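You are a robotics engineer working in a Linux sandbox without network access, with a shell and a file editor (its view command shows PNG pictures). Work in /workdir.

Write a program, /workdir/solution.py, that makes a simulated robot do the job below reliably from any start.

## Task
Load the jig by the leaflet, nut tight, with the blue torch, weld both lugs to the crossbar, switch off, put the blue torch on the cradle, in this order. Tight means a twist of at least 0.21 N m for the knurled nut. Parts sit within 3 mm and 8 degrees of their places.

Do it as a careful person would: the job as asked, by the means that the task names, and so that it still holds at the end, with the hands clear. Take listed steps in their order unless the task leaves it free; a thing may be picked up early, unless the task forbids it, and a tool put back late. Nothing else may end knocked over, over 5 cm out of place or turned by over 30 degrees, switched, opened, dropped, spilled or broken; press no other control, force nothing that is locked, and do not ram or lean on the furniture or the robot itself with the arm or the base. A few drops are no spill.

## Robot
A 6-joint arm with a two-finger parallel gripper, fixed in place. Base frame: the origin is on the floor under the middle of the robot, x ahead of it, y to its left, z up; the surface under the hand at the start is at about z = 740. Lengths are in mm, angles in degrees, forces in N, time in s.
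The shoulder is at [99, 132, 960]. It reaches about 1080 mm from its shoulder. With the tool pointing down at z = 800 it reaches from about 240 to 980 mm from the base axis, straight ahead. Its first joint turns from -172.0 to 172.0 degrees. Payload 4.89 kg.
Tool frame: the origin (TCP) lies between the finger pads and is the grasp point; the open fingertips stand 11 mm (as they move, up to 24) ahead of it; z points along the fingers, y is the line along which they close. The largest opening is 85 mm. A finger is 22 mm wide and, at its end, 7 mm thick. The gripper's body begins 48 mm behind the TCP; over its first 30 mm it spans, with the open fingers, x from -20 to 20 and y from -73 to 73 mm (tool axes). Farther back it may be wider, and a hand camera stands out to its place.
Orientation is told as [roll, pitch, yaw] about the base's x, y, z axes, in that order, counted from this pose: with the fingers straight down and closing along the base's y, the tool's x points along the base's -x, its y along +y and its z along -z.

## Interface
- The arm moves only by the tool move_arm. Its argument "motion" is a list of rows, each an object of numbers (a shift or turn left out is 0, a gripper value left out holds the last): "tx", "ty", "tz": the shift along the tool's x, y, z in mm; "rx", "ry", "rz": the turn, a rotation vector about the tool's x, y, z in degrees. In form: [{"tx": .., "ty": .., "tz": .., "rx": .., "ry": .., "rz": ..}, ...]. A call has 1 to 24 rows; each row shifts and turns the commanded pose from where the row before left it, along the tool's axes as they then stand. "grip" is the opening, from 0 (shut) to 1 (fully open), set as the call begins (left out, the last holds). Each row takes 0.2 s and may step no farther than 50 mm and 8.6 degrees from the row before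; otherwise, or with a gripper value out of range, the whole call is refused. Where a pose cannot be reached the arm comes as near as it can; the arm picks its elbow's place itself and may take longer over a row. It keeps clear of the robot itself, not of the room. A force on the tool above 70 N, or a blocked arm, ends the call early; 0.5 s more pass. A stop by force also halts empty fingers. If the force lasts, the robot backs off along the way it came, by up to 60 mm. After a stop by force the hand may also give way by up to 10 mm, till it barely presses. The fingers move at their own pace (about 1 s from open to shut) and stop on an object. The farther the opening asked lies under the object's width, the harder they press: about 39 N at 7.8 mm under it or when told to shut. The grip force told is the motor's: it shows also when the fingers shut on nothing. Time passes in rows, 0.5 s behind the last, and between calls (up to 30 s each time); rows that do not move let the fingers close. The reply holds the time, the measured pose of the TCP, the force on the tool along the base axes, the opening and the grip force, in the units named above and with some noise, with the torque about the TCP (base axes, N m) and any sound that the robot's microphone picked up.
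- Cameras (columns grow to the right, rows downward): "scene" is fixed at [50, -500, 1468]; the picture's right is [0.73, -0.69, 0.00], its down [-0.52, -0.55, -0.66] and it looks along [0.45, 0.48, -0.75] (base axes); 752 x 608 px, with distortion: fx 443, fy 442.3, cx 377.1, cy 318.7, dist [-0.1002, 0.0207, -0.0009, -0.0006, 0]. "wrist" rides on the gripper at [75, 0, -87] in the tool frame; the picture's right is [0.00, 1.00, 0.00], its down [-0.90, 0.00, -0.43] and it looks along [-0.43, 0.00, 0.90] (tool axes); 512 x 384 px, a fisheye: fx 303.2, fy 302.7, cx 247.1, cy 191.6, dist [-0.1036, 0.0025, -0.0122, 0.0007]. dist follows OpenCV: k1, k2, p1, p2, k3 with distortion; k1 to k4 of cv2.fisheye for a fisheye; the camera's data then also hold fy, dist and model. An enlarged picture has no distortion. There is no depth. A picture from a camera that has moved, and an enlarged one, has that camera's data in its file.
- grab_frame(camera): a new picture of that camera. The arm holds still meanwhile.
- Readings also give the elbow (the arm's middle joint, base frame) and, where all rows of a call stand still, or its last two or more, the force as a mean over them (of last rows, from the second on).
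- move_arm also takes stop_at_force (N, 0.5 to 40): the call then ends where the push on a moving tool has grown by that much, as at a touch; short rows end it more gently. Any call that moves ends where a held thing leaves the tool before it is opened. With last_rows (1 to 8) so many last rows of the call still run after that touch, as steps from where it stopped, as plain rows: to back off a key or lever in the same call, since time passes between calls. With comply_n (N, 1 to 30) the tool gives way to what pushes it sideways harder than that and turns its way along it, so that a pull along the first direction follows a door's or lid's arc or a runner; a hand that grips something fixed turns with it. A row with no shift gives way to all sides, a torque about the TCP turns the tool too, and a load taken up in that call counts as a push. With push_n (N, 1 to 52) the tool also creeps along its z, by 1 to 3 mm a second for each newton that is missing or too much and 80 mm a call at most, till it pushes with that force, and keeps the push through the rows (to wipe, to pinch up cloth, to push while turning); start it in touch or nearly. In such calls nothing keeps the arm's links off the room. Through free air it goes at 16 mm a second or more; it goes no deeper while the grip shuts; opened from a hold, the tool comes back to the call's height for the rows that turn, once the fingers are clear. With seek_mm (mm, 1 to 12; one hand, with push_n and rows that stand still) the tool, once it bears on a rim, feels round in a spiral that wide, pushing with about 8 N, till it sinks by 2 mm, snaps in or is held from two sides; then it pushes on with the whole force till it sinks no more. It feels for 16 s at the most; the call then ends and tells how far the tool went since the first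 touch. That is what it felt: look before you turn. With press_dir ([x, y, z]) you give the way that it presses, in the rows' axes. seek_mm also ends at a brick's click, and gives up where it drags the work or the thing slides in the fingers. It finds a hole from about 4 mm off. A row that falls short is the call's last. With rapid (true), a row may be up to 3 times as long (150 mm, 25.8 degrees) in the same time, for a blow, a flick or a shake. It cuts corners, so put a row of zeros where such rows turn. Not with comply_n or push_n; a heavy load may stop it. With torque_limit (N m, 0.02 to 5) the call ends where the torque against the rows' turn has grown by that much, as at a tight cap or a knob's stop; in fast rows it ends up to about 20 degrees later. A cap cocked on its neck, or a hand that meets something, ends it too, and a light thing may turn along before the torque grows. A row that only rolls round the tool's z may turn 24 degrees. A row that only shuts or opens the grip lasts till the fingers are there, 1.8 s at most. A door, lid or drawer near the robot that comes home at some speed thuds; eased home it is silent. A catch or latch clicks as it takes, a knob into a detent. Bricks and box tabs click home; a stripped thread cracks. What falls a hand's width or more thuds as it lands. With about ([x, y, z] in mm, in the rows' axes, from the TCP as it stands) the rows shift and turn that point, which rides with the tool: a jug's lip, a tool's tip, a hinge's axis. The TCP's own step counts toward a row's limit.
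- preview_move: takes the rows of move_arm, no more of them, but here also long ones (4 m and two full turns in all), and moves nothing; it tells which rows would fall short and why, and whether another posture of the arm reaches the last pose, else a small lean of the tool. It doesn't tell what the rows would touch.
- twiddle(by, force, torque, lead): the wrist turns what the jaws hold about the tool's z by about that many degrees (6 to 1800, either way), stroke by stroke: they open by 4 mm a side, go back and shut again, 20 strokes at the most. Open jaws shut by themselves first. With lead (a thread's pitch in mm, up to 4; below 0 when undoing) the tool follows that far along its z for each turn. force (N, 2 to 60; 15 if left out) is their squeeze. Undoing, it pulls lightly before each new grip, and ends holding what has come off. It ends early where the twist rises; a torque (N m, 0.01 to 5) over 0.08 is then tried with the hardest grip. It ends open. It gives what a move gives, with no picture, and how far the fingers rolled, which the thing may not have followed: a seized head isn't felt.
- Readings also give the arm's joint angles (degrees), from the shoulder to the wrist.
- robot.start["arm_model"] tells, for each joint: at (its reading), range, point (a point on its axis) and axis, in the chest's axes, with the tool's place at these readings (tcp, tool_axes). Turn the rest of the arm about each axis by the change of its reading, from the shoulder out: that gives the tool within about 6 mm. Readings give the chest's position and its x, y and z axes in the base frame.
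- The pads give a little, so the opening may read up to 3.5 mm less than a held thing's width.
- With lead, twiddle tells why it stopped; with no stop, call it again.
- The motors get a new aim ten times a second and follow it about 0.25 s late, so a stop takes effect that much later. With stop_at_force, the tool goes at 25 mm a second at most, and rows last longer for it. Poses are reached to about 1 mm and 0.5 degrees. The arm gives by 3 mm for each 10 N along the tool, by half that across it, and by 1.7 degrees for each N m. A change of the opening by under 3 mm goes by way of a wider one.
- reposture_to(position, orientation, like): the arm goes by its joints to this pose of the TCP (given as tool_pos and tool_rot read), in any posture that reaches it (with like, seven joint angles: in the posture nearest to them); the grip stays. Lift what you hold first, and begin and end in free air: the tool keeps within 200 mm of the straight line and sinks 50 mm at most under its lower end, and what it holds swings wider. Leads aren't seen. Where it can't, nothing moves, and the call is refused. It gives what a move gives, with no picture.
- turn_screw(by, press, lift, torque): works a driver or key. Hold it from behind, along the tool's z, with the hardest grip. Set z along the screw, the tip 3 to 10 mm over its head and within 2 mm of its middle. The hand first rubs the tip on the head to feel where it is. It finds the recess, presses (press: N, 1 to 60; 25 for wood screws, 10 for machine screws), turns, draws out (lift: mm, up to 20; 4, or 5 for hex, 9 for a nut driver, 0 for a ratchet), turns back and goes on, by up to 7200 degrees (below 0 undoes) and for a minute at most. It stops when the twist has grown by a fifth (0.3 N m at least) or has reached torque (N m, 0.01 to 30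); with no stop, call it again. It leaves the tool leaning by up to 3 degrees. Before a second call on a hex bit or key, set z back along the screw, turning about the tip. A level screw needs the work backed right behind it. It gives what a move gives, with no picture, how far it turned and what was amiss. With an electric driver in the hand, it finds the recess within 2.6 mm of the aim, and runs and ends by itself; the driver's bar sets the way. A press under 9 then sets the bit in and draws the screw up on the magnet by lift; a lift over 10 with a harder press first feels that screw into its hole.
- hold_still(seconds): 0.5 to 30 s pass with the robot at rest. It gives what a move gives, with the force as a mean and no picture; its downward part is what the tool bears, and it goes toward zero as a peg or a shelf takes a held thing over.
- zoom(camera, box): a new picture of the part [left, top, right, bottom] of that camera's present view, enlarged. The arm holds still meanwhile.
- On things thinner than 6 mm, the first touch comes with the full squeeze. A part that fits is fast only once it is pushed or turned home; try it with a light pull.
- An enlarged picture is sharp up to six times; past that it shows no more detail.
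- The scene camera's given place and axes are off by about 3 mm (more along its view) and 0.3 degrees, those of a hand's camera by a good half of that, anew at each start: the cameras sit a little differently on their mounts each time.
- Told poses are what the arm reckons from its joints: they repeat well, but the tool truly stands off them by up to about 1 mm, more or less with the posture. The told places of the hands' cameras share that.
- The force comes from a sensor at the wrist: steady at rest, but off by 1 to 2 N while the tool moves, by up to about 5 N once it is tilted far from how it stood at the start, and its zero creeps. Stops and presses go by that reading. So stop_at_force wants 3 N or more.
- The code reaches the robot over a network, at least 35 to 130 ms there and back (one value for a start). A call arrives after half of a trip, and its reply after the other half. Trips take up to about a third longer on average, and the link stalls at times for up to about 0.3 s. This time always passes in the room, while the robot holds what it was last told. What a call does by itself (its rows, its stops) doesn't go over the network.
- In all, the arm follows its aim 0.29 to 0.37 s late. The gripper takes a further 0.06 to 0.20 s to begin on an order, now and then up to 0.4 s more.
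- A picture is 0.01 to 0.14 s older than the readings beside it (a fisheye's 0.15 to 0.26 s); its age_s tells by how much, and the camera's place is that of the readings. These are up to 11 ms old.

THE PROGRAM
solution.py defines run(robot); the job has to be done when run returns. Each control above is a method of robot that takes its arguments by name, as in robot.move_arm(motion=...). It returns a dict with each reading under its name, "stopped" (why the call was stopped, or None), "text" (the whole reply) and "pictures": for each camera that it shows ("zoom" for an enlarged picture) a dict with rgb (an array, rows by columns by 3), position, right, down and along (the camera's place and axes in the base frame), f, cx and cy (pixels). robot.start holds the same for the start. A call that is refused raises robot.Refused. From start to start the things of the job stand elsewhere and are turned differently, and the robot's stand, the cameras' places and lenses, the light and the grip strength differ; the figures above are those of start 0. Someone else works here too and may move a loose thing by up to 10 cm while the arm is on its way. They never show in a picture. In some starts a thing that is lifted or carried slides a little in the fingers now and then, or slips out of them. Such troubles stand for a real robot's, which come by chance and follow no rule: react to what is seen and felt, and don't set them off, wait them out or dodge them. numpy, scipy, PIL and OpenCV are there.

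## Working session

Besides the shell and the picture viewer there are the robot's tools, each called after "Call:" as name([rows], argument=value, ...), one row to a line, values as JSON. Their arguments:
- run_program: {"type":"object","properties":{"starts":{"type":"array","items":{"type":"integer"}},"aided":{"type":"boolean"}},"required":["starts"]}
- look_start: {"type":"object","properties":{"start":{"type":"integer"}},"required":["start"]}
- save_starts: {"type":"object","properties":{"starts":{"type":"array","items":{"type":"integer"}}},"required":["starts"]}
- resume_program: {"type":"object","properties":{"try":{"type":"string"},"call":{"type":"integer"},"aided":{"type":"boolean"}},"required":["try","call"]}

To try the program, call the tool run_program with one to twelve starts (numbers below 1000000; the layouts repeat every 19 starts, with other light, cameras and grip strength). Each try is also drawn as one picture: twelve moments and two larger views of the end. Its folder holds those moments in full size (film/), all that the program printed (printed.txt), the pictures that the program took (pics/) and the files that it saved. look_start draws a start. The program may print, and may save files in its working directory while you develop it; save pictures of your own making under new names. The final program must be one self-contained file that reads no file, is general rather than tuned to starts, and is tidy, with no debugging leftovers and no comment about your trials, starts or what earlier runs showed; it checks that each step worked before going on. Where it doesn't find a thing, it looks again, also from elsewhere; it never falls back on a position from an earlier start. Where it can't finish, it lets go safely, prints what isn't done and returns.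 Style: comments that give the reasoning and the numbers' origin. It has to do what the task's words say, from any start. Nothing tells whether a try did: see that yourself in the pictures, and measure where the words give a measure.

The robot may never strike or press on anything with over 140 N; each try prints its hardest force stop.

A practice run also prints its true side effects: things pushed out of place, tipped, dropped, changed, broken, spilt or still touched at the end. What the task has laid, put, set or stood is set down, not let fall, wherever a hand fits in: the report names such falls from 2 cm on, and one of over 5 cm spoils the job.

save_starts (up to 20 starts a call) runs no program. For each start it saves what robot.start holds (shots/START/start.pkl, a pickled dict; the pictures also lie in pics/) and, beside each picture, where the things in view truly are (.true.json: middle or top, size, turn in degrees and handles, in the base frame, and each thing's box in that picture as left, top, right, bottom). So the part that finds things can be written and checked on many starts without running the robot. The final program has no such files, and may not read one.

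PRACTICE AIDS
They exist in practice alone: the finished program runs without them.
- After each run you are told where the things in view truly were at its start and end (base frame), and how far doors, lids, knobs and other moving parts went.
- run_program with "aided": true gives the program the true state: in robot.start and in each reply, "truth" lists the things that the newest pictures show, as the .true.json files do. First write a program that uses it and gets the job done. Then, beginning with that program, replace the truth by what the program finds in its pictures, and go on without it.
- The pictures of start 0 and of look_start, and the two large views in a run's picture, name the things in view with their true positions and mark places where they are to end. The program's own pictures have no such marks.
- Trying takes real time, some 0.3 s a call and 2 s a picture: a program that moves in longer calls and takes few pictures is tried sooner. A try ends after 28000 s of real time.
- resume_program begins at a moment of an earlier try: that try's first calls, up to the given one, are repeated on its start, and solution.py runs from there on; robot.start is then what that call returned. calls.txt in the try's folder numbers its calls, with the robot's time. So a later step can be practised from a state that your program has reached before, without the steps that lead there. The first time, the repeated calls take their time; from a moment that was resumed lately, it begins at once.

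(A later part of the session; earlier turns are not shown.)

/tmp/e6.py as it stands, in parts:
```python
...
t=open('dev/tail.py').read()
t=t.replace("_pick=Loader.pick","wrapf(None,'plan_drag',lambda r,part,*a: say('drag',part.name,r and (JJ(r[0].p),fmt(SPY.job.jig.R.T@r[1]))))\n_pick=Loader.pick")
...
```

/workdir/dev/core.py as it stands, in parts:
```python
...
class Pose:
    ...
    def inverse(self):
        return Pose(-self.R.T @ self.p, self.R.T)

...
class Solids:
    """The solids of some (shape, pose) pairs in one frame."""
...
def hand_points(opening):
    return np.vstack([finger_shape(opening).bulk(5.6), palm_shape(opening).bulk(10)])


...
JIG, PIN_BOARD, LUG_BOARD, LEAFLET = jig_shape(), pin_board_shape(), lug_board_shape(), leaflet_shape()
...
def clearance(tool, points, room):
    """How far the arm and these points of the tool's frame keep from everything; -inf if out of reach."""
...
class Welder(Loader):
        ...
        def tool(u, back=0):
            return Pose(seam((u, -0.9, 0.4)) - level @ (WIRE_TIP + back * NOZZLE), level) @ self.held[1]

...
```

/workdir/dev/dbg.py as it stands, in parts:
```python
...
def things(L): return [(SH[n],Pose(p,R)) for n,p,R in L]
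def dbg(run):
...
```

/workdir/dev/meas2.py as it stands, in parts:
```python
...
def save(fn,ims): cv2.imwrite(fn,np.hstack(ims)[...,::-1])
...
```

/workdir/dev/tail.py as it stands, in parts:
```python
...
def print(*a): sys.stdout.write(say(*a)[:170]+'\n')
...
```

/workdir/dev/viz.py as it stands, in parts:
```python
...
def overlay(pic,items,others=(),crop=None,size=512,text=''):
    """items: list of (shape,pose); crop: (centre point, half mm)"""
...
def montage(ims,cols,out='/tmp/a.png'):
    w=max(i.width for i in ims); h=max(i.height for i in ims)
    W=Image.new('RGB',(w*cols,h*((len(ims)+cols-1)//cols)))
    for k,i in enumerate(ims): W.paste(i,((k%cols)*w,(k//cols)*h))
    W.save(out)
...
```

View /tmp/a.png

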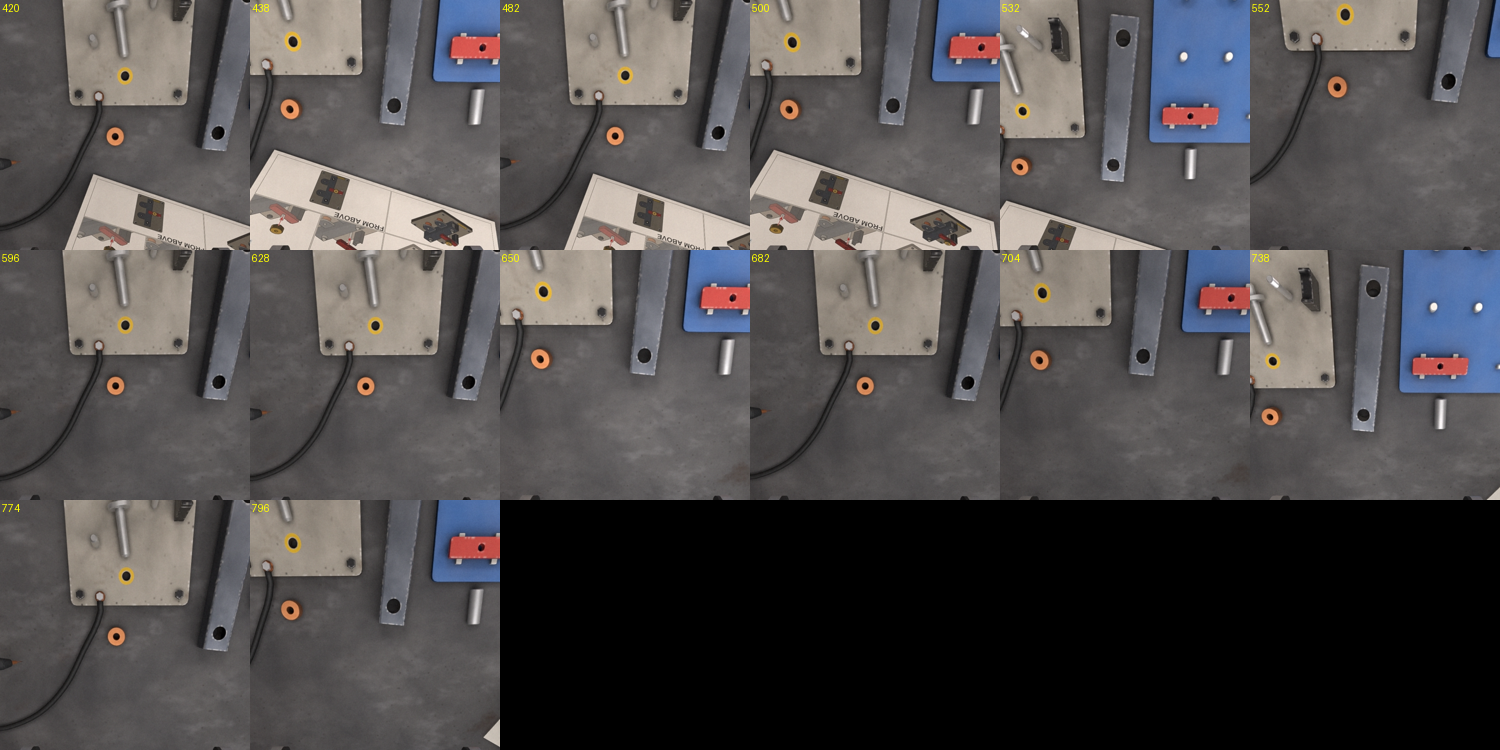

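```bash
cd /workdir && awk '/^  #53[0-9] /{f=1} /^  #557 /{f=0} f' runs/021_start38/log.txt | grep -v zoom | cut -c1-190; cat > /tmp/a4.py <<'E'
import sys; sys.path.insert(0,'/workdir/dev')
from dbg import *
D=dbg('021_start38'); S=[e for e in D['pics'] if e['tag']=='survey']; ims=[]
jig=Pose(*S[0]['pose']); fx=things(S[0]['others'])
e=[e for e in S if e['n']==552][0]
for p in e['load']():
    ims.append(overlay(p,[t for t in fx if t[0] is LEAFLET],size=300,text=str(jig.inverse(p.tool.p).round())))
    print(jig.inverse(p.tool.p).round(),round(clearance(p.tool,hand_points(85),Solids([t for t in fx if t[0] is LEAFLET])),1))
montage(ims,5)
E
OMP_NUM_THREADS=1 python3 /tmp/a4.py; ls runs/021_start38/film
```

```text
  #531 t1374 move 6 {'grip': 1.0} J[338.0 -422.7 141.8] rot[0.1 -5.0 -0.1] F[0.0 -1.0 -0.7] T[0.13, -0.01, 0.01] op84.7 g0  
[532 t1374] exam pin [357.1 -320.1  11.1] tilt 54 0.22
[532 t1374] survey 8 spa[171 -15 -7] nut[113 398 -2]/50 spa[105 -431  -7] bus[-120 195  9] str[92 259  6] lug[-25 -348  7] bus[168 270 -7]/88 cro[81 149  2] lug[-1 -423  7]
  #533 t1394 move 7 {'grip': 1.0} J[257.6 -419.2 318.5] rot[-0.2 -0.2 -0.4] F[0.3 -1.5 -1.4] T[0.2, 0.05, 0.0] op84.7 g0  
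  #535 t1396 move 8 {'grip': 1.0} J[258.2 -189.7 318.5] rot[-0.2 -0.1 -0.4] F[0.6 -1.3 -1.3] T[0.16, 0.07, 0.01] op84.7 g0  
  #537 t1398 move 8 {'grip': 1.0} J[257.6 40.1 320.2] rot[0.1 0.1 -0.4] F[-0.2 -1.3 -0.6] T[0.18, -0.05, 0.0] op84.7 g0  
  #539 t1401 move 8 {'grip': 1.0} J[200.3 270.1 312.3] rot[0.0 -9.8 -0.6] F[-0.6 -1.4 -1.1] T[0.18, -0.13, 0.04] op84.7 g0  
  #541 t1404 move 9 {'grip': 1.0} J[115.9 499.2 284.0] rot[0.2 -25.0 -0.3] F[-1.1 -1.3 -0.9] T[0.17, -0.22, 0.12] op84.7 g0  
  #543 t1406 move 6 {'grip': 1.0} J[-1.7 499.3 316.9] rot[-0.2 -5.3 -0.2] F[-0.1 -1.1 -0.8] T[0.15, -0.03, 0.01] op84.7 g0  
  #545 t1408 move 9 {'grip': 1.0} J[87.1 270.4 314.2] rot[0.1 10.4 0.0] F[0.7 -1.3 -1.0] T[0.15, 0.13, -0.04] op84.7 g0  
  #547 t1411 move 8 {'grip': 1.0} J[85.2 39.2 314.7] rot[-0.1 9.8 -0.6] F[0.8 -1.1 -0.9] T[0.13, 0.14, -0.03] op84.7 g0  
  #549 t1413 move 8 {'grip': 1.0} J[86.4 -189.6 314.8] rot[-0.1 9.8 -0.6] F[0.7 -0.5 -1.5] T[0.06, 0.15, -0.02] op84.7 g0  
  #551 t1415 move 8 {'grip': 1.0} J[87.3 -420.1 314.4] rot[0.1 10.1 -0.1] F[0.4 -0.6 -1.1] T[0.07, 0.09, -0.02] op84.7 g0  
[552 t1415] survey 8 spa[105 -430  -7] lug[-1 -424  7] bus[-120 196  8] str[93 259  7] lug[-25 -347  8] spa[171 -15 -7] nut[113 399 -4]/46 cro[81 149  2] bus[167 270 -6]/89 pin[25 -10 12]/10
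  #553 t1426 move 12 {'grip': 1.0} J[71.5 -60.6 157.5] rot[0.0 -4.8 29.9] F[0.2 -1.5 -1.0] T[0.21, -0.01, 0.02] op84.7 g0  
  #555 t1428 move 6 {'grip': 1.0} J[7.4 51.7 157.2] rot[0.1 -5.2 29.9] F[0.3 -1.7 -1.1] T[0.25, 0.01, 0.02] op84.7 g0  
[556 t1428] exam pin [25.8 -6.4 7.3] tilt 100 0.41
[556 t1428] Once more: the pin isn't where it was seen
[ 258. -419.  318.] 20.0
[ 258. -190.  318.] 20.0
[258.  40. 320.] 20.0
[200. 270. 312.] 20.0
[116. 499. 284.] 20.0
[ -2. 499. 317.] 20.0
[ 87. 270. 314.] 20.0
[ 85.  39. 315.] 20.0
[  86. -190.  315.] 20.0
[  87. -420.  314.] 20.0
00_0s.png
01_75s.png
02_149s.png
03_301s.png
04_522s.png
05_831s.png
06_1246s.png
07_1562s.png
08_1940s.png
09_2522s.png
10_3124s.png
11_3676s.png
```

View /tmp/a.png

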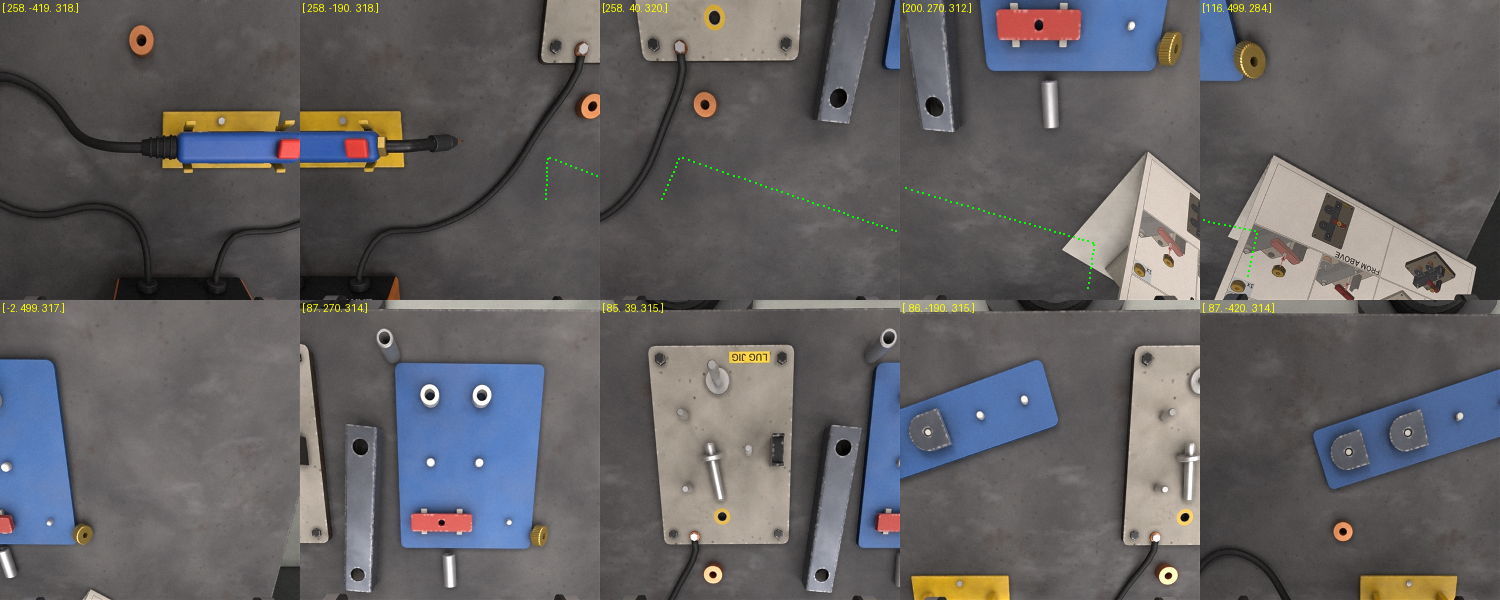

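```bash
cd /workdir && awk '/^\[520 /{f=1} /^  #533 /{f=0} f' runs/021_start38/log.txt | cut -c1-170; cat > /tmp/a5.py <<'E'
import sys; sys.path.insert(0,'/workdir/dev')
from dbg import *
D=dbg('021_start38'); S=[e for e in D['pics'] if e['tag']=='survey']; ims=[]
jig=Pose(*S[0]['pose']); fx=things(S[0]['others']); L=[t for t in fx if t[0] is LEAFLET]
for e in D['pics']:
  if e['tag']=='exam' and 520<e['n']<=532:
    for p in e['load']():
        ims.append(overlay(p,L,size=300,text=str(jig.inverse(p.tool.p).round())))
        print(jig.inverse(p.tool.p).round(),round(clearance(p.tool,hand_points(85),Solids(L)),1))
ims+=[Image.open('/workdir/runs/021_start38/film/'+f).convert('RGB').resize((450,300)) for f in ()]
montage(ims,6)
im=Image.new('RGB',(1800,900)); im.paste(Image.open('/tmp/a.png'),(0,0))
for k,f in enumerate(('06_1246s.png','07_1562s.png')):
    a=Image.open('/workdir/runs/021_start38/film/'+f).convert('RGB'); a.thumbnail((900,600)); im.paste(a,(900*k,300))
im.save('/tmp/a.png')
E
OMP_NUM_THREADS=1 python3 /tmp/a5.py
```

```text
[520 t1326] novel [316 -236] [322 332] [322 -358]
  #521 t1332 move 14 {'grip': 1.0} J[331.2 -302.6 140.5] rot[0.1 -19.8 29.6] F[-0.4 -1.7 -0.1] T[0.24, -0.11, 0.07] op84.7 g0  
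  #522 zoom z251
  #523 t1334 move 6 {'grip': 1.0} J[265.2 -191.0 141.9] rot[0.1 -20.0 30.1] F[-0.2 -1.7 -0.2] T[0.26, -0.09, 0.08] op84.7 g0  
  #524 zoom z252
[524 t1334] exam pin [290.3 -205.0  7.4] tilt 123 0.30
  #525 t1352 move 14 {'grip': 1.0} J[337.3 266.0 141.8] rot[0.1 -20.0 30.1] F[-0.7 -1.4 -0.3] T[0.21, -0.14, 0.06] op84.7 g0  
  #526 zoom z253
  #527 t1355 move 6 {'grip': 1.0} J[271.4 377.9 141.3] rot[0.0 -20.0 30.0] F[-0.1 -2.0 -0.9] T[0.25, -0.08, 0.07] op84.7 g0  
  #528 zoom z254
[528 t1355] exam pin [336.8 366.1  9.1] tilt 60 0.23
  #529 t1372 move 22 {'grip': 1.0} J[336.4 -293.2 141.5] rot[0.1 -5.0 0.0] F[-0.4 -0.9 -0.9] T[0.1, -0.09, 0.03] op84.7 g0  
  #530 zoom z255
  #531 t1374 move 6 {'grip': 1.0} J[338.0 -422.7 141.8] rot[0.1 -5.0 -0.1] F[0.0 -1.0 -0.7] T[0.13, -0.01, 0.01] op84.7 g0  
  #532 zoom z256
[532 t1374] exam pin [357.1 -320.1  11.1] tilt 54 0.22
[532 t1374] survey 8 spa[171 -15 -7] nut[113 398 -2]/50 spa[105 -431  -7] bus[-120 195  9] str[92 259  6] lug[-25 -348  7] bus[168 270 -7]/88 cro[81 149  2] lug[-1 -423  
[ 331. -303.  140.] 20.0
[ 265. -191.  142.] 20.0
[337. 266. 142.] 20.0
[271. 378. 141.] 20.0
[ 336. -293.  141.] 20.0
[ 338. -423.  142.] 20.0
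```

View /tmp/a.png

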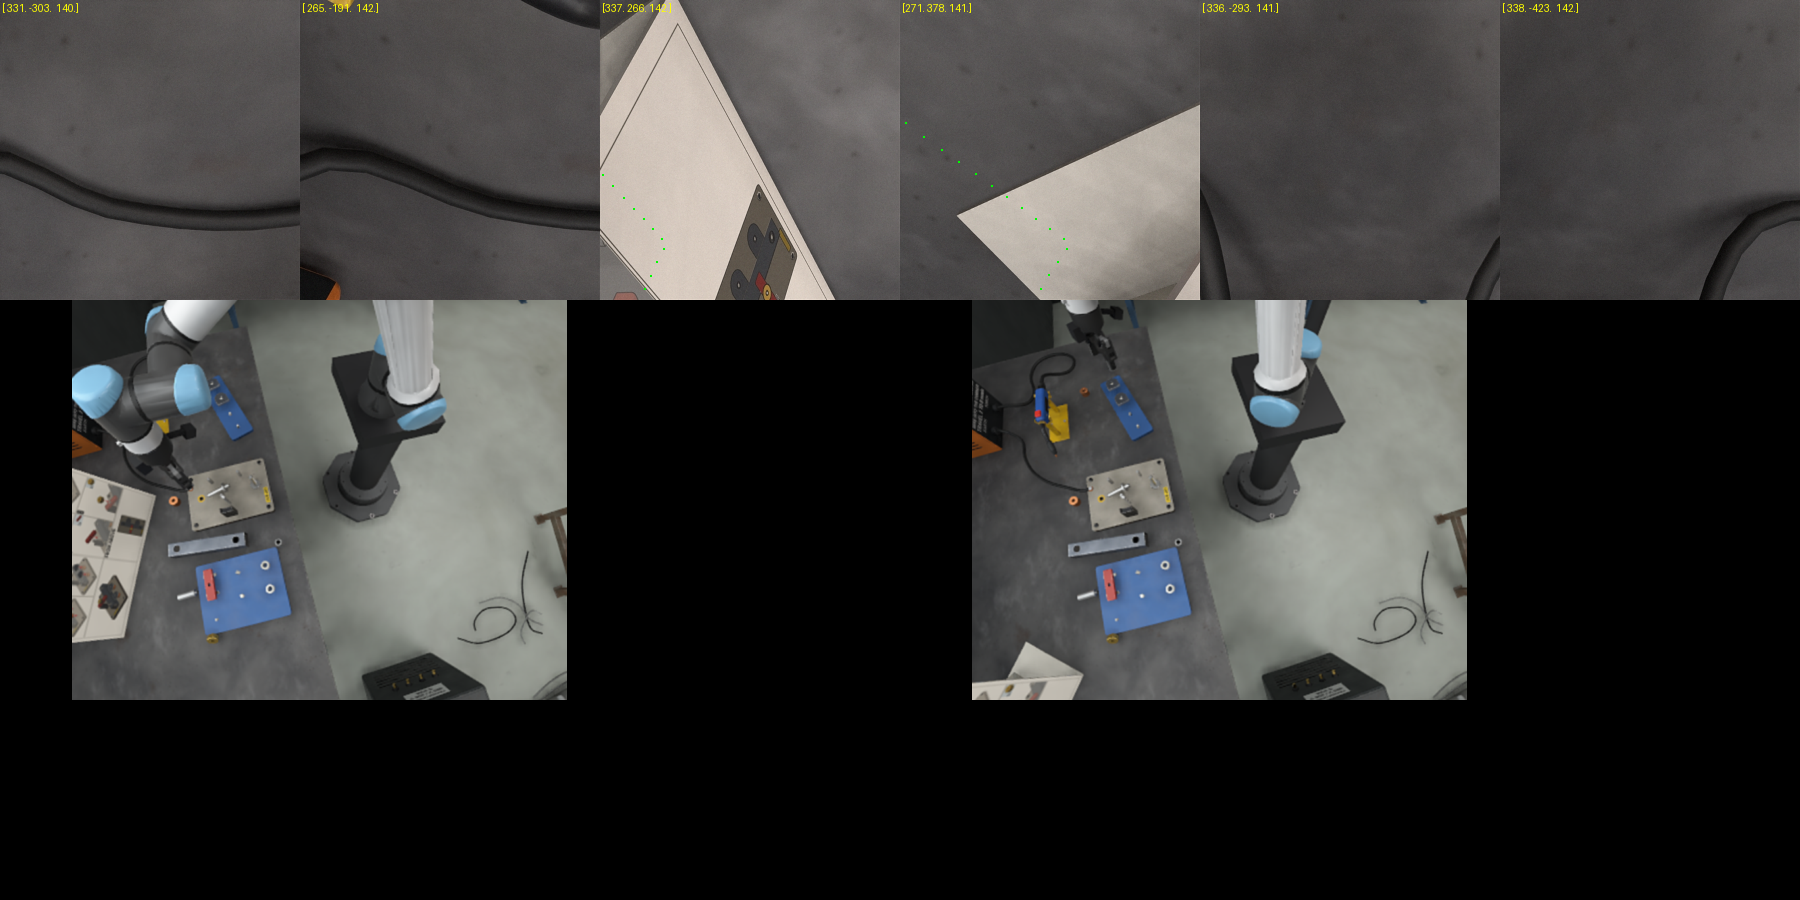

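```bash
cd /workdir; wc -l dev/src/*.py; cat dev/src/1_*.py dev/src/2_*.py
```

```text
  219 dev/src/1_geometry.py
  236 dev/src/2_shapes.py
  182 dev/src/3_vision.py
  320 dev/src/4_search.py
  111 dev/src/5_arm.py
  225 dev/src/6_plan.py
  615 dev/src/7_job.py
 1908 total
"""Load the lug jig, tighten the nut, weld both lugs, switch the torch off and put it on its cradle.

Every thing has a small 3-D model. Its edges are fitted to pictures of the hand camera to tell where it is,
and its solids tell which grips and ways are clear. Lengths are in mm, angles in degrees, forces in N.
Sizes of things were measured in calibrated close-up pictures; those of the robot come from its data sheet.
"""
import collections
import contextlib
import functools
import heapq
import itertools
import math

import cv2
import numpy as np
from scipy.spatial.transform import Rotation

X, Y, Z = np.eye(3)
TABLE = 740.0


class GiveUp(Exception):
    """The job can't be taken further."""


# ---------------------------------------------------------------- geometry

def vec(*numbers):
    return np.array(numbers, float)


def norm(v):
    return float(np.linalg.norm(v))


def unit(v):
    return v / (np.linalg.norm(v, axis=-1, keepdims=True) + 1e-12)


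def turn(vector):
    """Rotation matrix of a rotation vector in degrees."""
    return cv2.Rodrigues(np.radians(np.asarray(vector, float)))[0]


def turn_of(R):
    return np.degrees(Rotation.from_matrix(R).as_rotvec())


def angle(a, b):
    return math.degrees(math.atan2(norm(np.cross(a, b)), a @ b))


def swing(a, b):
    """The shortest rotation that takes direction a to direction b."""
    return turn(unit(np.cross(a, b)) * angle(a, b))


def heading(v):
    return math.degrees(math.atan2(v[1], v[0]))


def wrap(degrees):
    return (degrees + 180) % 360 - 180


def grid(xs, ys, zs):
    return np.array(list(itertools.product(xs, ys, zs)), float)


def tool_down(yaw, pitch=0.0):
    """Fingers down; the camera side faces yaw + 180. A positive pitch lifts the camera side."""
    return turn(Z * yaw) @ np.diag([-1.0, 1.0, -1.0]) @ turn(Y * pitch)


class Pose:
    def __init__(self, p=(0, 0, 0), R=np.eye(3)):
        self.p, self.R = np.array(p, float), R

    def __call__(self, points):
        return np.asarray(points, float) @ self.R.T + self.p

    def __matmul__(self, other):
        return Pose(self(other.p), self.R @ other.R)

    @property
    def inverse(self):
        return Pose(-self.R.T @ self.p, self.R.T)

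    @property
    def axis(self):
        return self.R[:, 2]

    def shifted(self, by):
        return Pose(self.p + by, self.R)


class Shape:
    """Solids and edges of one rigid thing, in its own frame."""

    def __init__(self, name="", spacing=2.0):
        self.name, self.spacing = name, spacing
        self.spots = []  # points on the surface with the colour that they show
        self.solids = np.zeros((0, 16))  # centre, axes, half sizes, corner radius
        self.rods = []  # cylinders whose outline counts as an edge
        self.points = np.zeros((0, 3))
        self.tangents = np.zeros((0, 3))

    def block(self, centre, half, radius=0.0, R=np.eye(3)):
        self.solids = np.vstack([self.solids, np.r_[centre, R.ravel(), half, radius]])
        return self

    def rod(self, a, b, radius, outline=False):
        a, b = vec(*a), vec(*b)
        if outline:
            self.rods.append((a, b, radius))
        return self.block((a + b) / 2, (radius, radius, norm(b - a) / 2), radius, swing(Z, b - a))

    def post(self, x, y, low, high, radius, outline=False):
        return self.rod((x, y, low), (x, y, high), radius, outline)

    def _edge(self, points, tangents):
        self.points = np.vstack([self.points, points])
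        self.tangents = np.vstack([self.tangents, tangents])
        return self

    def _stations(self, length, least):
        n = max(least, round(length / self.spacing))
        return (np.arange(n)[:, None] + 0.5) / n

    def line(self, *corners):
        for a, b in zip(np.array(corners, float), np.array(corners, float)[1:]):
            t = self._stations(norm(b - a), 2)
            self._edge(a + t * (b - a), unit(b - a) + 0 * t)
        return self

    def circle(self, centre, radius, first=0, sweep=360, R=np.eye(3)):
        a = np.radians(first + sweep * self._stations(math.radians(sweep) * radius, sweep // 20))
        x, y = R[:, 0], R[:, 1]
        return self._edge(centre + radius * (np.cos(a) * x + np.sin(a) * y), np.cos(a) * y - np.sin(a) * x)

    def frame(self, centre, hx, hy, corner=0.0):
        """The straight stretches of a level rectangle."""
        for side in (1, -1):
            self.line(centre + vec(corner - hx, side * hy, 0), centre + vec(hx - corner, side * hy, 0))
            self.line(centre + vec(side * hx, corner - hy, 0), centre + vec(side * hx, hy - corner, 0))
        return self

    def paint(self, colour, points):
        self.spots += [(colour, vec(*point)) for point in points]
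        return self

    @property
    def radius(self):
        return float(np.linalg.norm(self.points, axis=1).max())

    def bulk(self, spacing):
        """Points all through the solids."""
        points = []
        for row in self.solids:
            half, radius = row[12:15], row[15]
            q = grid(*(np.linspace(-h, h, math.ceil(2 * h / spacing) + 1) for h in half))
            core = np.clip(q[:, :2], radius - half[:2], half[:2] - radius)
            out = q[:, :2] - core
            q[:, :2] = core + unit(out) * np.minimum(np.linalg.norm(out, axis=1, keepdims=True), radius)
            points.append(q @ row[3:12].reshape(3, 3).T + row[:3])
        return np.vstack(points)

    def body(self):
        """Points all through the thing, but for a bore along its z."""
        points = self.bulk(10 if self.radius > 60 else 5)
        return points[np.hypot(points[:, 0], points[:, 1]) > 5.5]

    def edges(self, eye):
        """Points and directions of all edges, with the outlines that the rods show to an eye there."""
        points, tangents = [self.points], [self.tangents]
        for a, b, radius in self.rods:
            along = unit(b - a)
            out = eye - a - (eye - a) @ along * along
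            if norm(out) > max(2 * radius, 0.12 * norm(eye - a)):
                t, sine = self._stations(norm(b - a), 2), radius / norm(out)
                for side in (1, -1):
                    normal = sine * unit(out) + side * math.sqrt(1 - sine ** 2) * np.cross(along, unit(out))
                    points.append(a + t * (b - a) + radius * normal)
                    tangents.append(along + 0 * t)
        return np.vstack(points), np.vstack(tangents)


class Solids:
    """The solids of some (shape, pose) pairs in one frame."""

    def __init__(self, placed):
        rows = [np.zeros((0, 16))]
        for shape, pose in placed:
            s = shape.solids
            rows.append(np.c_[pose(s[:, :3]), (pose.R @ s[:, 3:12].reshape(-1, 3, 3)).reshape(-1, 9), s[:, 12:]])
        self.rows = np.vstack(rows)

    @staticmethod
    def _distances(rows, points):
        q = np.abs((points - rows[:, None, :3]) @ rows[:, 3:12].reshape(-1, 3, 3)) - rows[:, None, 12:15]
        radius = rows[:, 15:]
        x, y, z = q[..., 0] + radius, q[..., 1] + radius, q[..., 2]
        side = np.hypot(np.maximum(x, 0), np.maximum(y, 0)) + np.minimum(np.maximum(x, y), 0) - radius
        return np.hypot(np.maximum(side, 0), np.maximum(z, 0)) + np.minimum(np.maximum(side, z), 0)

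    def distance(self, points, within=20.0):
        """Signed distance of each point from the nearest solid, told up to `within`."""
        points = np.atleast_2d(points)
        middle = (points.min(0) + points.max(0)) / 2
        reach = np.linalg.norm(points - middle, axis=1).max() + within
        near = self.rows[self._distances(self.rows, middle[None])[:, 0] < reach]
        return self._distances(near, points).min(0, initial=within)

    def hide(self, points, eye):
        """Which points are out of the eye's sight. The 3 mm steps are finer than the thinnest peg."""
        steps = np.arange(1.5, min(150, np.linalg.norm(eye - points, axis=1).min() - 5), 3)
        rays = points[:, None] + unit(eye - points)[:, None] * steps[:, None]
        return (self.distance(rays.reshape(-1, 3), 0).reshape(len(points), -1) < -0.2).any(1)


# ---------------------------------------------------------------- the hand

def fingertip(opening):
    """How far the fingertips stand ahead of the TCP: the fingers swing on links 57.5 long."""
    return math.sqrt(57.5 ** 2 - (opening / 2 - 5.7) ** 2) - 33


def finger_shape(opening):
    half, tip, fingers = opening / 2, fingertip(opening), Shape()
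    for side in (1, -1):
        fingers.block((0, side * (half + 3.5), tip - 5), (11, 3.5, 5))
        fingers.block((0, side * (half + 6.5), tip - 27.5), (11, 6.5, 17.5))
    return fingers


def palm_shape(opening):
    half, tip, palm = opening / 2, fingertip(opening), Shape().block((0, 0, -63), (22, 40, 15))
    for side in (1, -1):
        palm.block((0, side * (half + 17), tip - 58.5), (14, 17, 16.5))
        palm.block((0, side * (half + 10), tip - 58.5), (19.5, 10, 14))
    return palm


@functools.lru_cache(None)
def hand_points(opening):
    return np.vstack([finger_shape(opening).bulk(5.6), palm_shape(opening).bulk(10)])


# Balls (x, y, z, radius) round the gripper's body, the wrist and the camera with its bracket.
HAND_BALLS = np.array([(0, 0, -112, 44), (0, 0, -145, 46), (0, 0, -190, 50), (75, 0, -92, 33), (50, 0, -115, 25)])


# ---------------------------------------------------------------- the things

def ring(radius, z, count=8):
    return [turn(Z * 360 * k / count) @ vec(radius, 0, z) for k in range(count)]


def jig_shape():
    """Origin on the plate between the yellow rings; x away from the label, y toward the stud."""
    jig = Shape("jig", 4).block((0, 5, -20), (125, 90, 20), 8).frame(vec(0, 5, 0), 125, 90, 12)
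    for side in (1, -1):
        jig.circle(vec(85 * side, 0, 0), 11.3).circle(vec(85 * side, 0, 0), 5.9)
        jig.post(45 * side, -43.3, 0, 30, 5).post(112 * side, 80, 0, 6, 7.5).post(112 * side, -71, 0, 6, 7.5)
        jig.block((15.2 * side, 74, 50), (2.3, 7, 4))
    earth = [(120, -40, 4), (134, -40, 2), (152, -47, -2), (190, -67, -7), (250, -108, -10), (298, -164, -11),
             (340, -250, -11)]  # the stiff earth lead, from its bolt toward the welder
    for a, b in zip(earth, earth[1:]):
        jig.rod(a, b, 5)
    return jig.post(0, 38, 0, 76, 4).block((0, 74, 23), (17.5, 7, 23)).post(113, -40, 0, 10, 9)


def board_shape(name, hx, hy, pegs):
    board = Shape(name, 8).block((0, 0, -20), (hx, hy, 20), 8).frame(vec(0, 0, 0), hx, hy, 10)
    for x, y, radius, height in pegs:
        board.post(x, y, 0, height, radius)
    return board.paint("blue", grid(np.linspace(8 - hx, hx - 8, 6), (8 - hy, hy - 8), [0]))


def pin_board_shape():
    pegs = [(-15, -80, 12, 16), (50, -80, 12, 16), (-15, 0, 5.5, 13), (50, 0, 5.5, 13), (-60, 80, 3.5, 11)]
    board = board_shape("pin board", 95, 120, pegs)
    for x in (-15, 50):
        board.circle(vec(x, -80, 16), 11.7)
    return board.block((10, 80, 3.5), (4, 18, 3.5)).block((60, 80, 3.5), (4, 18, 3.5))


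def lug_board_shape():
    board = board_shape("lug board", 142.5, 40, [(x, 0, 4.7, 13) for x in (-107.5, -47.5, 22.5, 102.5)])
    for x in (-107.5, -47.5):
        board.circle(vec(x, 0, 13), 4.3)
    return board.post(22.5, 0, 0, 7, 12).post(102.5, 0, 0, 7, 12)


def leaflet_shape():
    """A card 420 wide that leans back on a strut; the origin is the middle of its lower edge."""
    up = unit(vec(0, 193, 265))
    leaflet = Shape("leaflet", 8).line(*grid((-210, 210), [0], [1]))
    for x in (-210, 210):
        leaflet.line(vec(x, 0, 0), vec(x, 0, 0) + 80 * up)
    leaflet.block(164 * up + vec(0, 2, -2), (210, 2, 164), R=swing(Z, up)).block((0, 160, 100), (210, 10, 100))
    leaflet.block(82 * up + vec(0, 22, -16), (210, 25, 82), R=swing(Z, up)).block((0, 100, 0), (210, 95, 7))
    return leaflet.paint("shiny", grid(np.linspace(-200, 200, 6), [0], [0]) + 8 * up)


WIRE_TIP = vec(157.5, 0, -78)
NOZZLE = turn(Y * 50) @ X
BUTTON = vec(48, 0, 26)


def torch_shape():
    """Origin in the middle of the handle; x toward the nozzle, z toward the button."""
    torch = Shape("torch", 3).block((0, 0, 0), (16, 15, 64), 8, turn(Y * 90)).rod((-65, 0, 0), (-105, 0, 0), 11)
    for _, y, z in grid([0], (-6.8, 6.8), (-8, 8)):
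        torch.rods.append((vec(-54, y, z), vec(54, y, z), 8))
    corners = BUTTON + np.array([(7.4, 5.7, -3), (-7.4, 5.7, -3), (-7.4, -5.7, -3), (7.4, -5.7, -3)])
    for a, b in zip(corners, np.roll(corners, 1, 0)):
        torch.rod(a, b, 3, True)
    torch.block(BUTTON - 3 * Z, (8, 6.3, 3))
    for x in (65.5, 72.7):  # the hexagon of the collar
        torch.line(*[turn(X * 60 * k) @ vec(x, 0, 11.2) + 0.5 * Z for k in range(7)])
    torch.rod((62, 0, 0), (72.7, 0, 0), 9.7).rod((74, 0, 0), (85, 0, 0), 6.3, True).rod((85, 0, 0), (94, 0, -2), 5.5)
    for back, front, radius in ((92, 62, 6.3), (62, 32, 9), (16, 8, 2.3)):
        torch.rod(WIRE_TIP - back * NOZZLE, WIRE_TIP - front * NOZZLE, radius, True)
    for back in (62, 32):
        torch.circle(WIRE_TIP - back * NOZZLE, 9, R=swing(Z, NOZZLE))
    torch.rod(WIRE_TIP - 32 * NOZZLE, WIRE_TIP - 16 * NOZZLE, 6)
    return torch.paint("blue", grid(range(-50, 30, 15), [0], [16])).paint("red", BUTTON + ring(5, 0, 4))


def lead_shape():
    """The torch's cable, and a margin round its neck: a light touch there would roll the torch in its cradle."""
    bend = WIRE_TIP - 92 * NOZZLE
    return Shape("lead").rod((-105, 0, 0), (-240, 50, -85), 12).rod((70, 0, 0), bend, 11).rod(bend, WIRE_TIP, 12)


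def cradle_shape():
    """In the frame of the torch that rests on it, with the welder behind."""
    cradle = Shape("cradle").block((0, 0, -93.5), (75, 36, 1.5))
    for x in (-50, 50):
        cradle.block((x, 0, -55), (6, 20, 39))
        for y in (-21.5, 21.5):
            cradle.block((x, y, -9), (5, 4.5, 8))
    return cradle.block((-45, -350, 70), (120, 160, 165))


class Part(Shape):
    """A part to be loaded. Its origin is its middle and z its bore.

    width: between the pads, which close along y. likes: the turns that leave it looking the same.
    tilts: those in which a survey looks for it; at the first of them it lies on its side.
    """

    def __init__(self, name, count, width, tilts=(), likes=(), spacing=2.0, is_round=False):
        super().__init__(name, spacing)
        self.count, self.width, self.round = count, width, is_round
        self.flank = self.bites = self.full = None
        self.rests = [turn(X * tilt) for tilt in (0, *tilts)]
        self.likes = [np.eye(3)] + [turn(r) for r in likes]

    def gripped(self, flank, full, xs, zs):
        """flank: points that the pads can press on; `full` of them make a sure grip. The fingertips go to (x, z)."""
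        self.flank, self.full, self.bites = flank, full, grid(xs, [0], zs)
        return self


def pin_shape():
    pin = Part("pin", 2, 12, tilts=[99.5], is_round=True)
    pin.post(0, 0, -34.5, -23, 6, True).post(0, 0, -23, -17, 15).post(0, 0, -17, 33.5, 6, True)
    pin.post(0, 0, -37.5, -34.5, 5.6).post(0, 0, 33.5, 37.5, 4)
    for z, radius in ((-37.5, 4.3), (-34.5, 6), (-22.5, 15), (-17, 14.5), (33.5, 6), (37.5, 4)):
        pin.circle(Z * z, radius)
    pin.gripped(grid([0], [0], range(-16, 34)), 28, [0], (5, -3, -9, 13))
    return pin.paint("grey", ring(10.5, -17) + [Z * 37.5]).paint("shiny", grid([0], [5.5], (-29, 0, 10, 20)))


def bush_shape():
    bush = Part("bush", 2, 19, tilts=[90], likes=[X * 180], is_round=True).post(0, 0, -24, 24, 9.5, True)
    for end in (25, -25):
        bush.circle(Z * end, 8.4).circle(Z * end, 6.3).circle(Z * end * 0.952, 9.5)
    bush.gripped(grid([0], [0], range(-24, 24)), 25, [0], (-2, -9, 6, 13))
    return bush.paint("grey", ring(7.5, 25)).paint("shiny", grid([0], [9], (-15, 0, 15)))


def spacer_shape():
    spacer = Part("spacer", 2, 28, tilts=[90, 55, 30], likes=[X * 180], is_round=True)
    spacer.post(0, 0, -10, 10, 14, True)
    for end in (10, -10):
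        spacer.circle(Z * end, 13.7).circle(Z * end, 5.6).paint("copper", ring(10, end))
    spacer.gripped(grid([0], [0], range(-10, 10)), 16, [0], (-6.5, -3, 0))
    return spacer.paint("copper", ring(14, 3))


def nut_shape():
    nut = Part("nut", 1, 30, tilts=[90, 50, 25, 180], is_round=True)
    nut.post(0, 0, -4, 7, 15, True).post(0, 0, -8, 8, 8.7)
    for z, radius in ((8, 13.8), (8, 4.3), (-4, 15), (-4.5, 13.7), (-8, 8.7), (-8, 4.5)):
        nut.circle(Z * z, radius)
    nut.gripped(grid([0], [0], range(-4, 7)), 11, [0], (-4.5, -2, 0))
    return nut.paint("brass", ring(9, 8) + ring(15, 2) + ring(7, -8))


def lug_shape():
    """Its flat side faces -x."""
    lug = Part("lug", 2, 44, likes=[X * 180], spacing=3).post(0, 0, -4, 4, 22).block((-11.5, 0, 0), (11.5, 22, 4))
    for z in (4, -4):
        lug.line((0, 22, z), (-23, 22, z), (-23, -22, z), (0, -22, z)).circle(Z * z, 22.3, -90, 180).circle(Z * z, 5.5)
    lug.gripped(grid(range(-19, 0, 3), [0], np.arange(-3.5, 4)), 56, [-9], (-6, -2))
    return lug.paint("grey", ring(15, 4))


def strap_shape():
    strap = Part("strap", 1, 24, likes=[X * 180, Y * 180, Z * 180], spacing=3)
    strap.block((0, 0, 0), (42, 12, 5), 2)
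    for z in (5, -5):
        strap.frame(Z * z, 41.7, 11.7, 3).circle(Z * z, 4.5).paint("red", grid((-32, -16, 16, 32), (-6, 6), [z]))
    strap.gripped(grid(range(-40, 41, 4), [0], np.arange(-4.5, 5)), 50, (0, 8, -8), (-7, -3))
    return strap.paint("red", grid((-32, -16, 16, 32), (-12, 12), [0]))


def bar_shape():
    """A square tube. Its rounded long edges look fuzzy, so they count for less than its holes and ends."""
    bar = Part("crossbar", 1, 40, tilts=[90], likes=[X * 180, Y * 180, Z * 180], spacing=10)
    bar.block((0, 0, 0), (20, 20, 110), 4.5, turn(Y * 90))
    for _, y, z in grid([0], (-18.9, 18.9), (-18.9, 18.9)):
        bar.line((-110, y, z), (110, y, z))
    bar.spacing = 3
    for end, _, z in grid((-1, 1), [0], (-20, 20)):
        bar.line((110 * end, -16, z), (110 * end, 16, z)).line((110 * end, z, -16), (110 * end, z, 16))
        bar.circle(vec(85 * end, 0, z), 10)
    bar.gripped(grid(range(-60, 61, 4), [0], range(-19, 20, 2)), 55, (0, 14, -14, 21, -21, 28, -28, 42, -42), (-4, 4))
    faces = [point + along * X for point in (20 * Y, -20 * Y, 20 * Z, -20 * Z) for along in (-50, 0, 50)]
    return bar.paint("grey", faces).paint("shiny", faces)


JIG, PIN_BOARD, LUG_BOARD, LEAFLET = jig_shape(), pin_board_shape(), lug_board_shape(), leaflet_shape()
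TORCH, CRADLE, LEAD = torch_shape(), cradle_shape(), lead_shape()
PIN, BUSH, BAR, SPACER = pin_shape(), bush_shape(), bar_shape(), spacer_shape()
LUG, STRAP, NUT = lug_shape(), strap_shape(), nut_shape()

BAR_HOLES = Shape().circle(vec(85, 0, 20), 10).circle(vec(-85, 0, 20), 10)
PARTS = (BAR, STRAP, LUG, NUT, SPACER, PIN, BUSH)

# The leaflet's order. Each step: the part, its place in the jig, and how far it sinks once it is over its guide.
# The crossbar and the lugs have play on their guides; each is aimed 0.3 away from the other.
# The nut's place is where its thread meets the stud's.
Step = collections.namedtuple("Step", "part place depth")
STEPS = ([Step(PIN, Pose((u, 0, 23)), 14.5) for u in (-85, 85)]
         + [Step(BUSH, Pose((u, 0, 31)), 55) for u in (-85, 85)]
         + [Step(BAR, Pose((0, 0.3, 26)), 55)]
         + [Step(SPACER, Pose((u, -43.3, 10)), 30) for u in (-45, 45)]
         + [Step(LUG, Pose((u, -43.6, 24), turn(Z * -90)), 10) for u in (-45, 45)]
         + [Step(STRAP, Pose((0, 38, 51), turn(Z * 90)), 30)]
         + [Step(NUT, Pose((0, 38, 72)), 12)])
```

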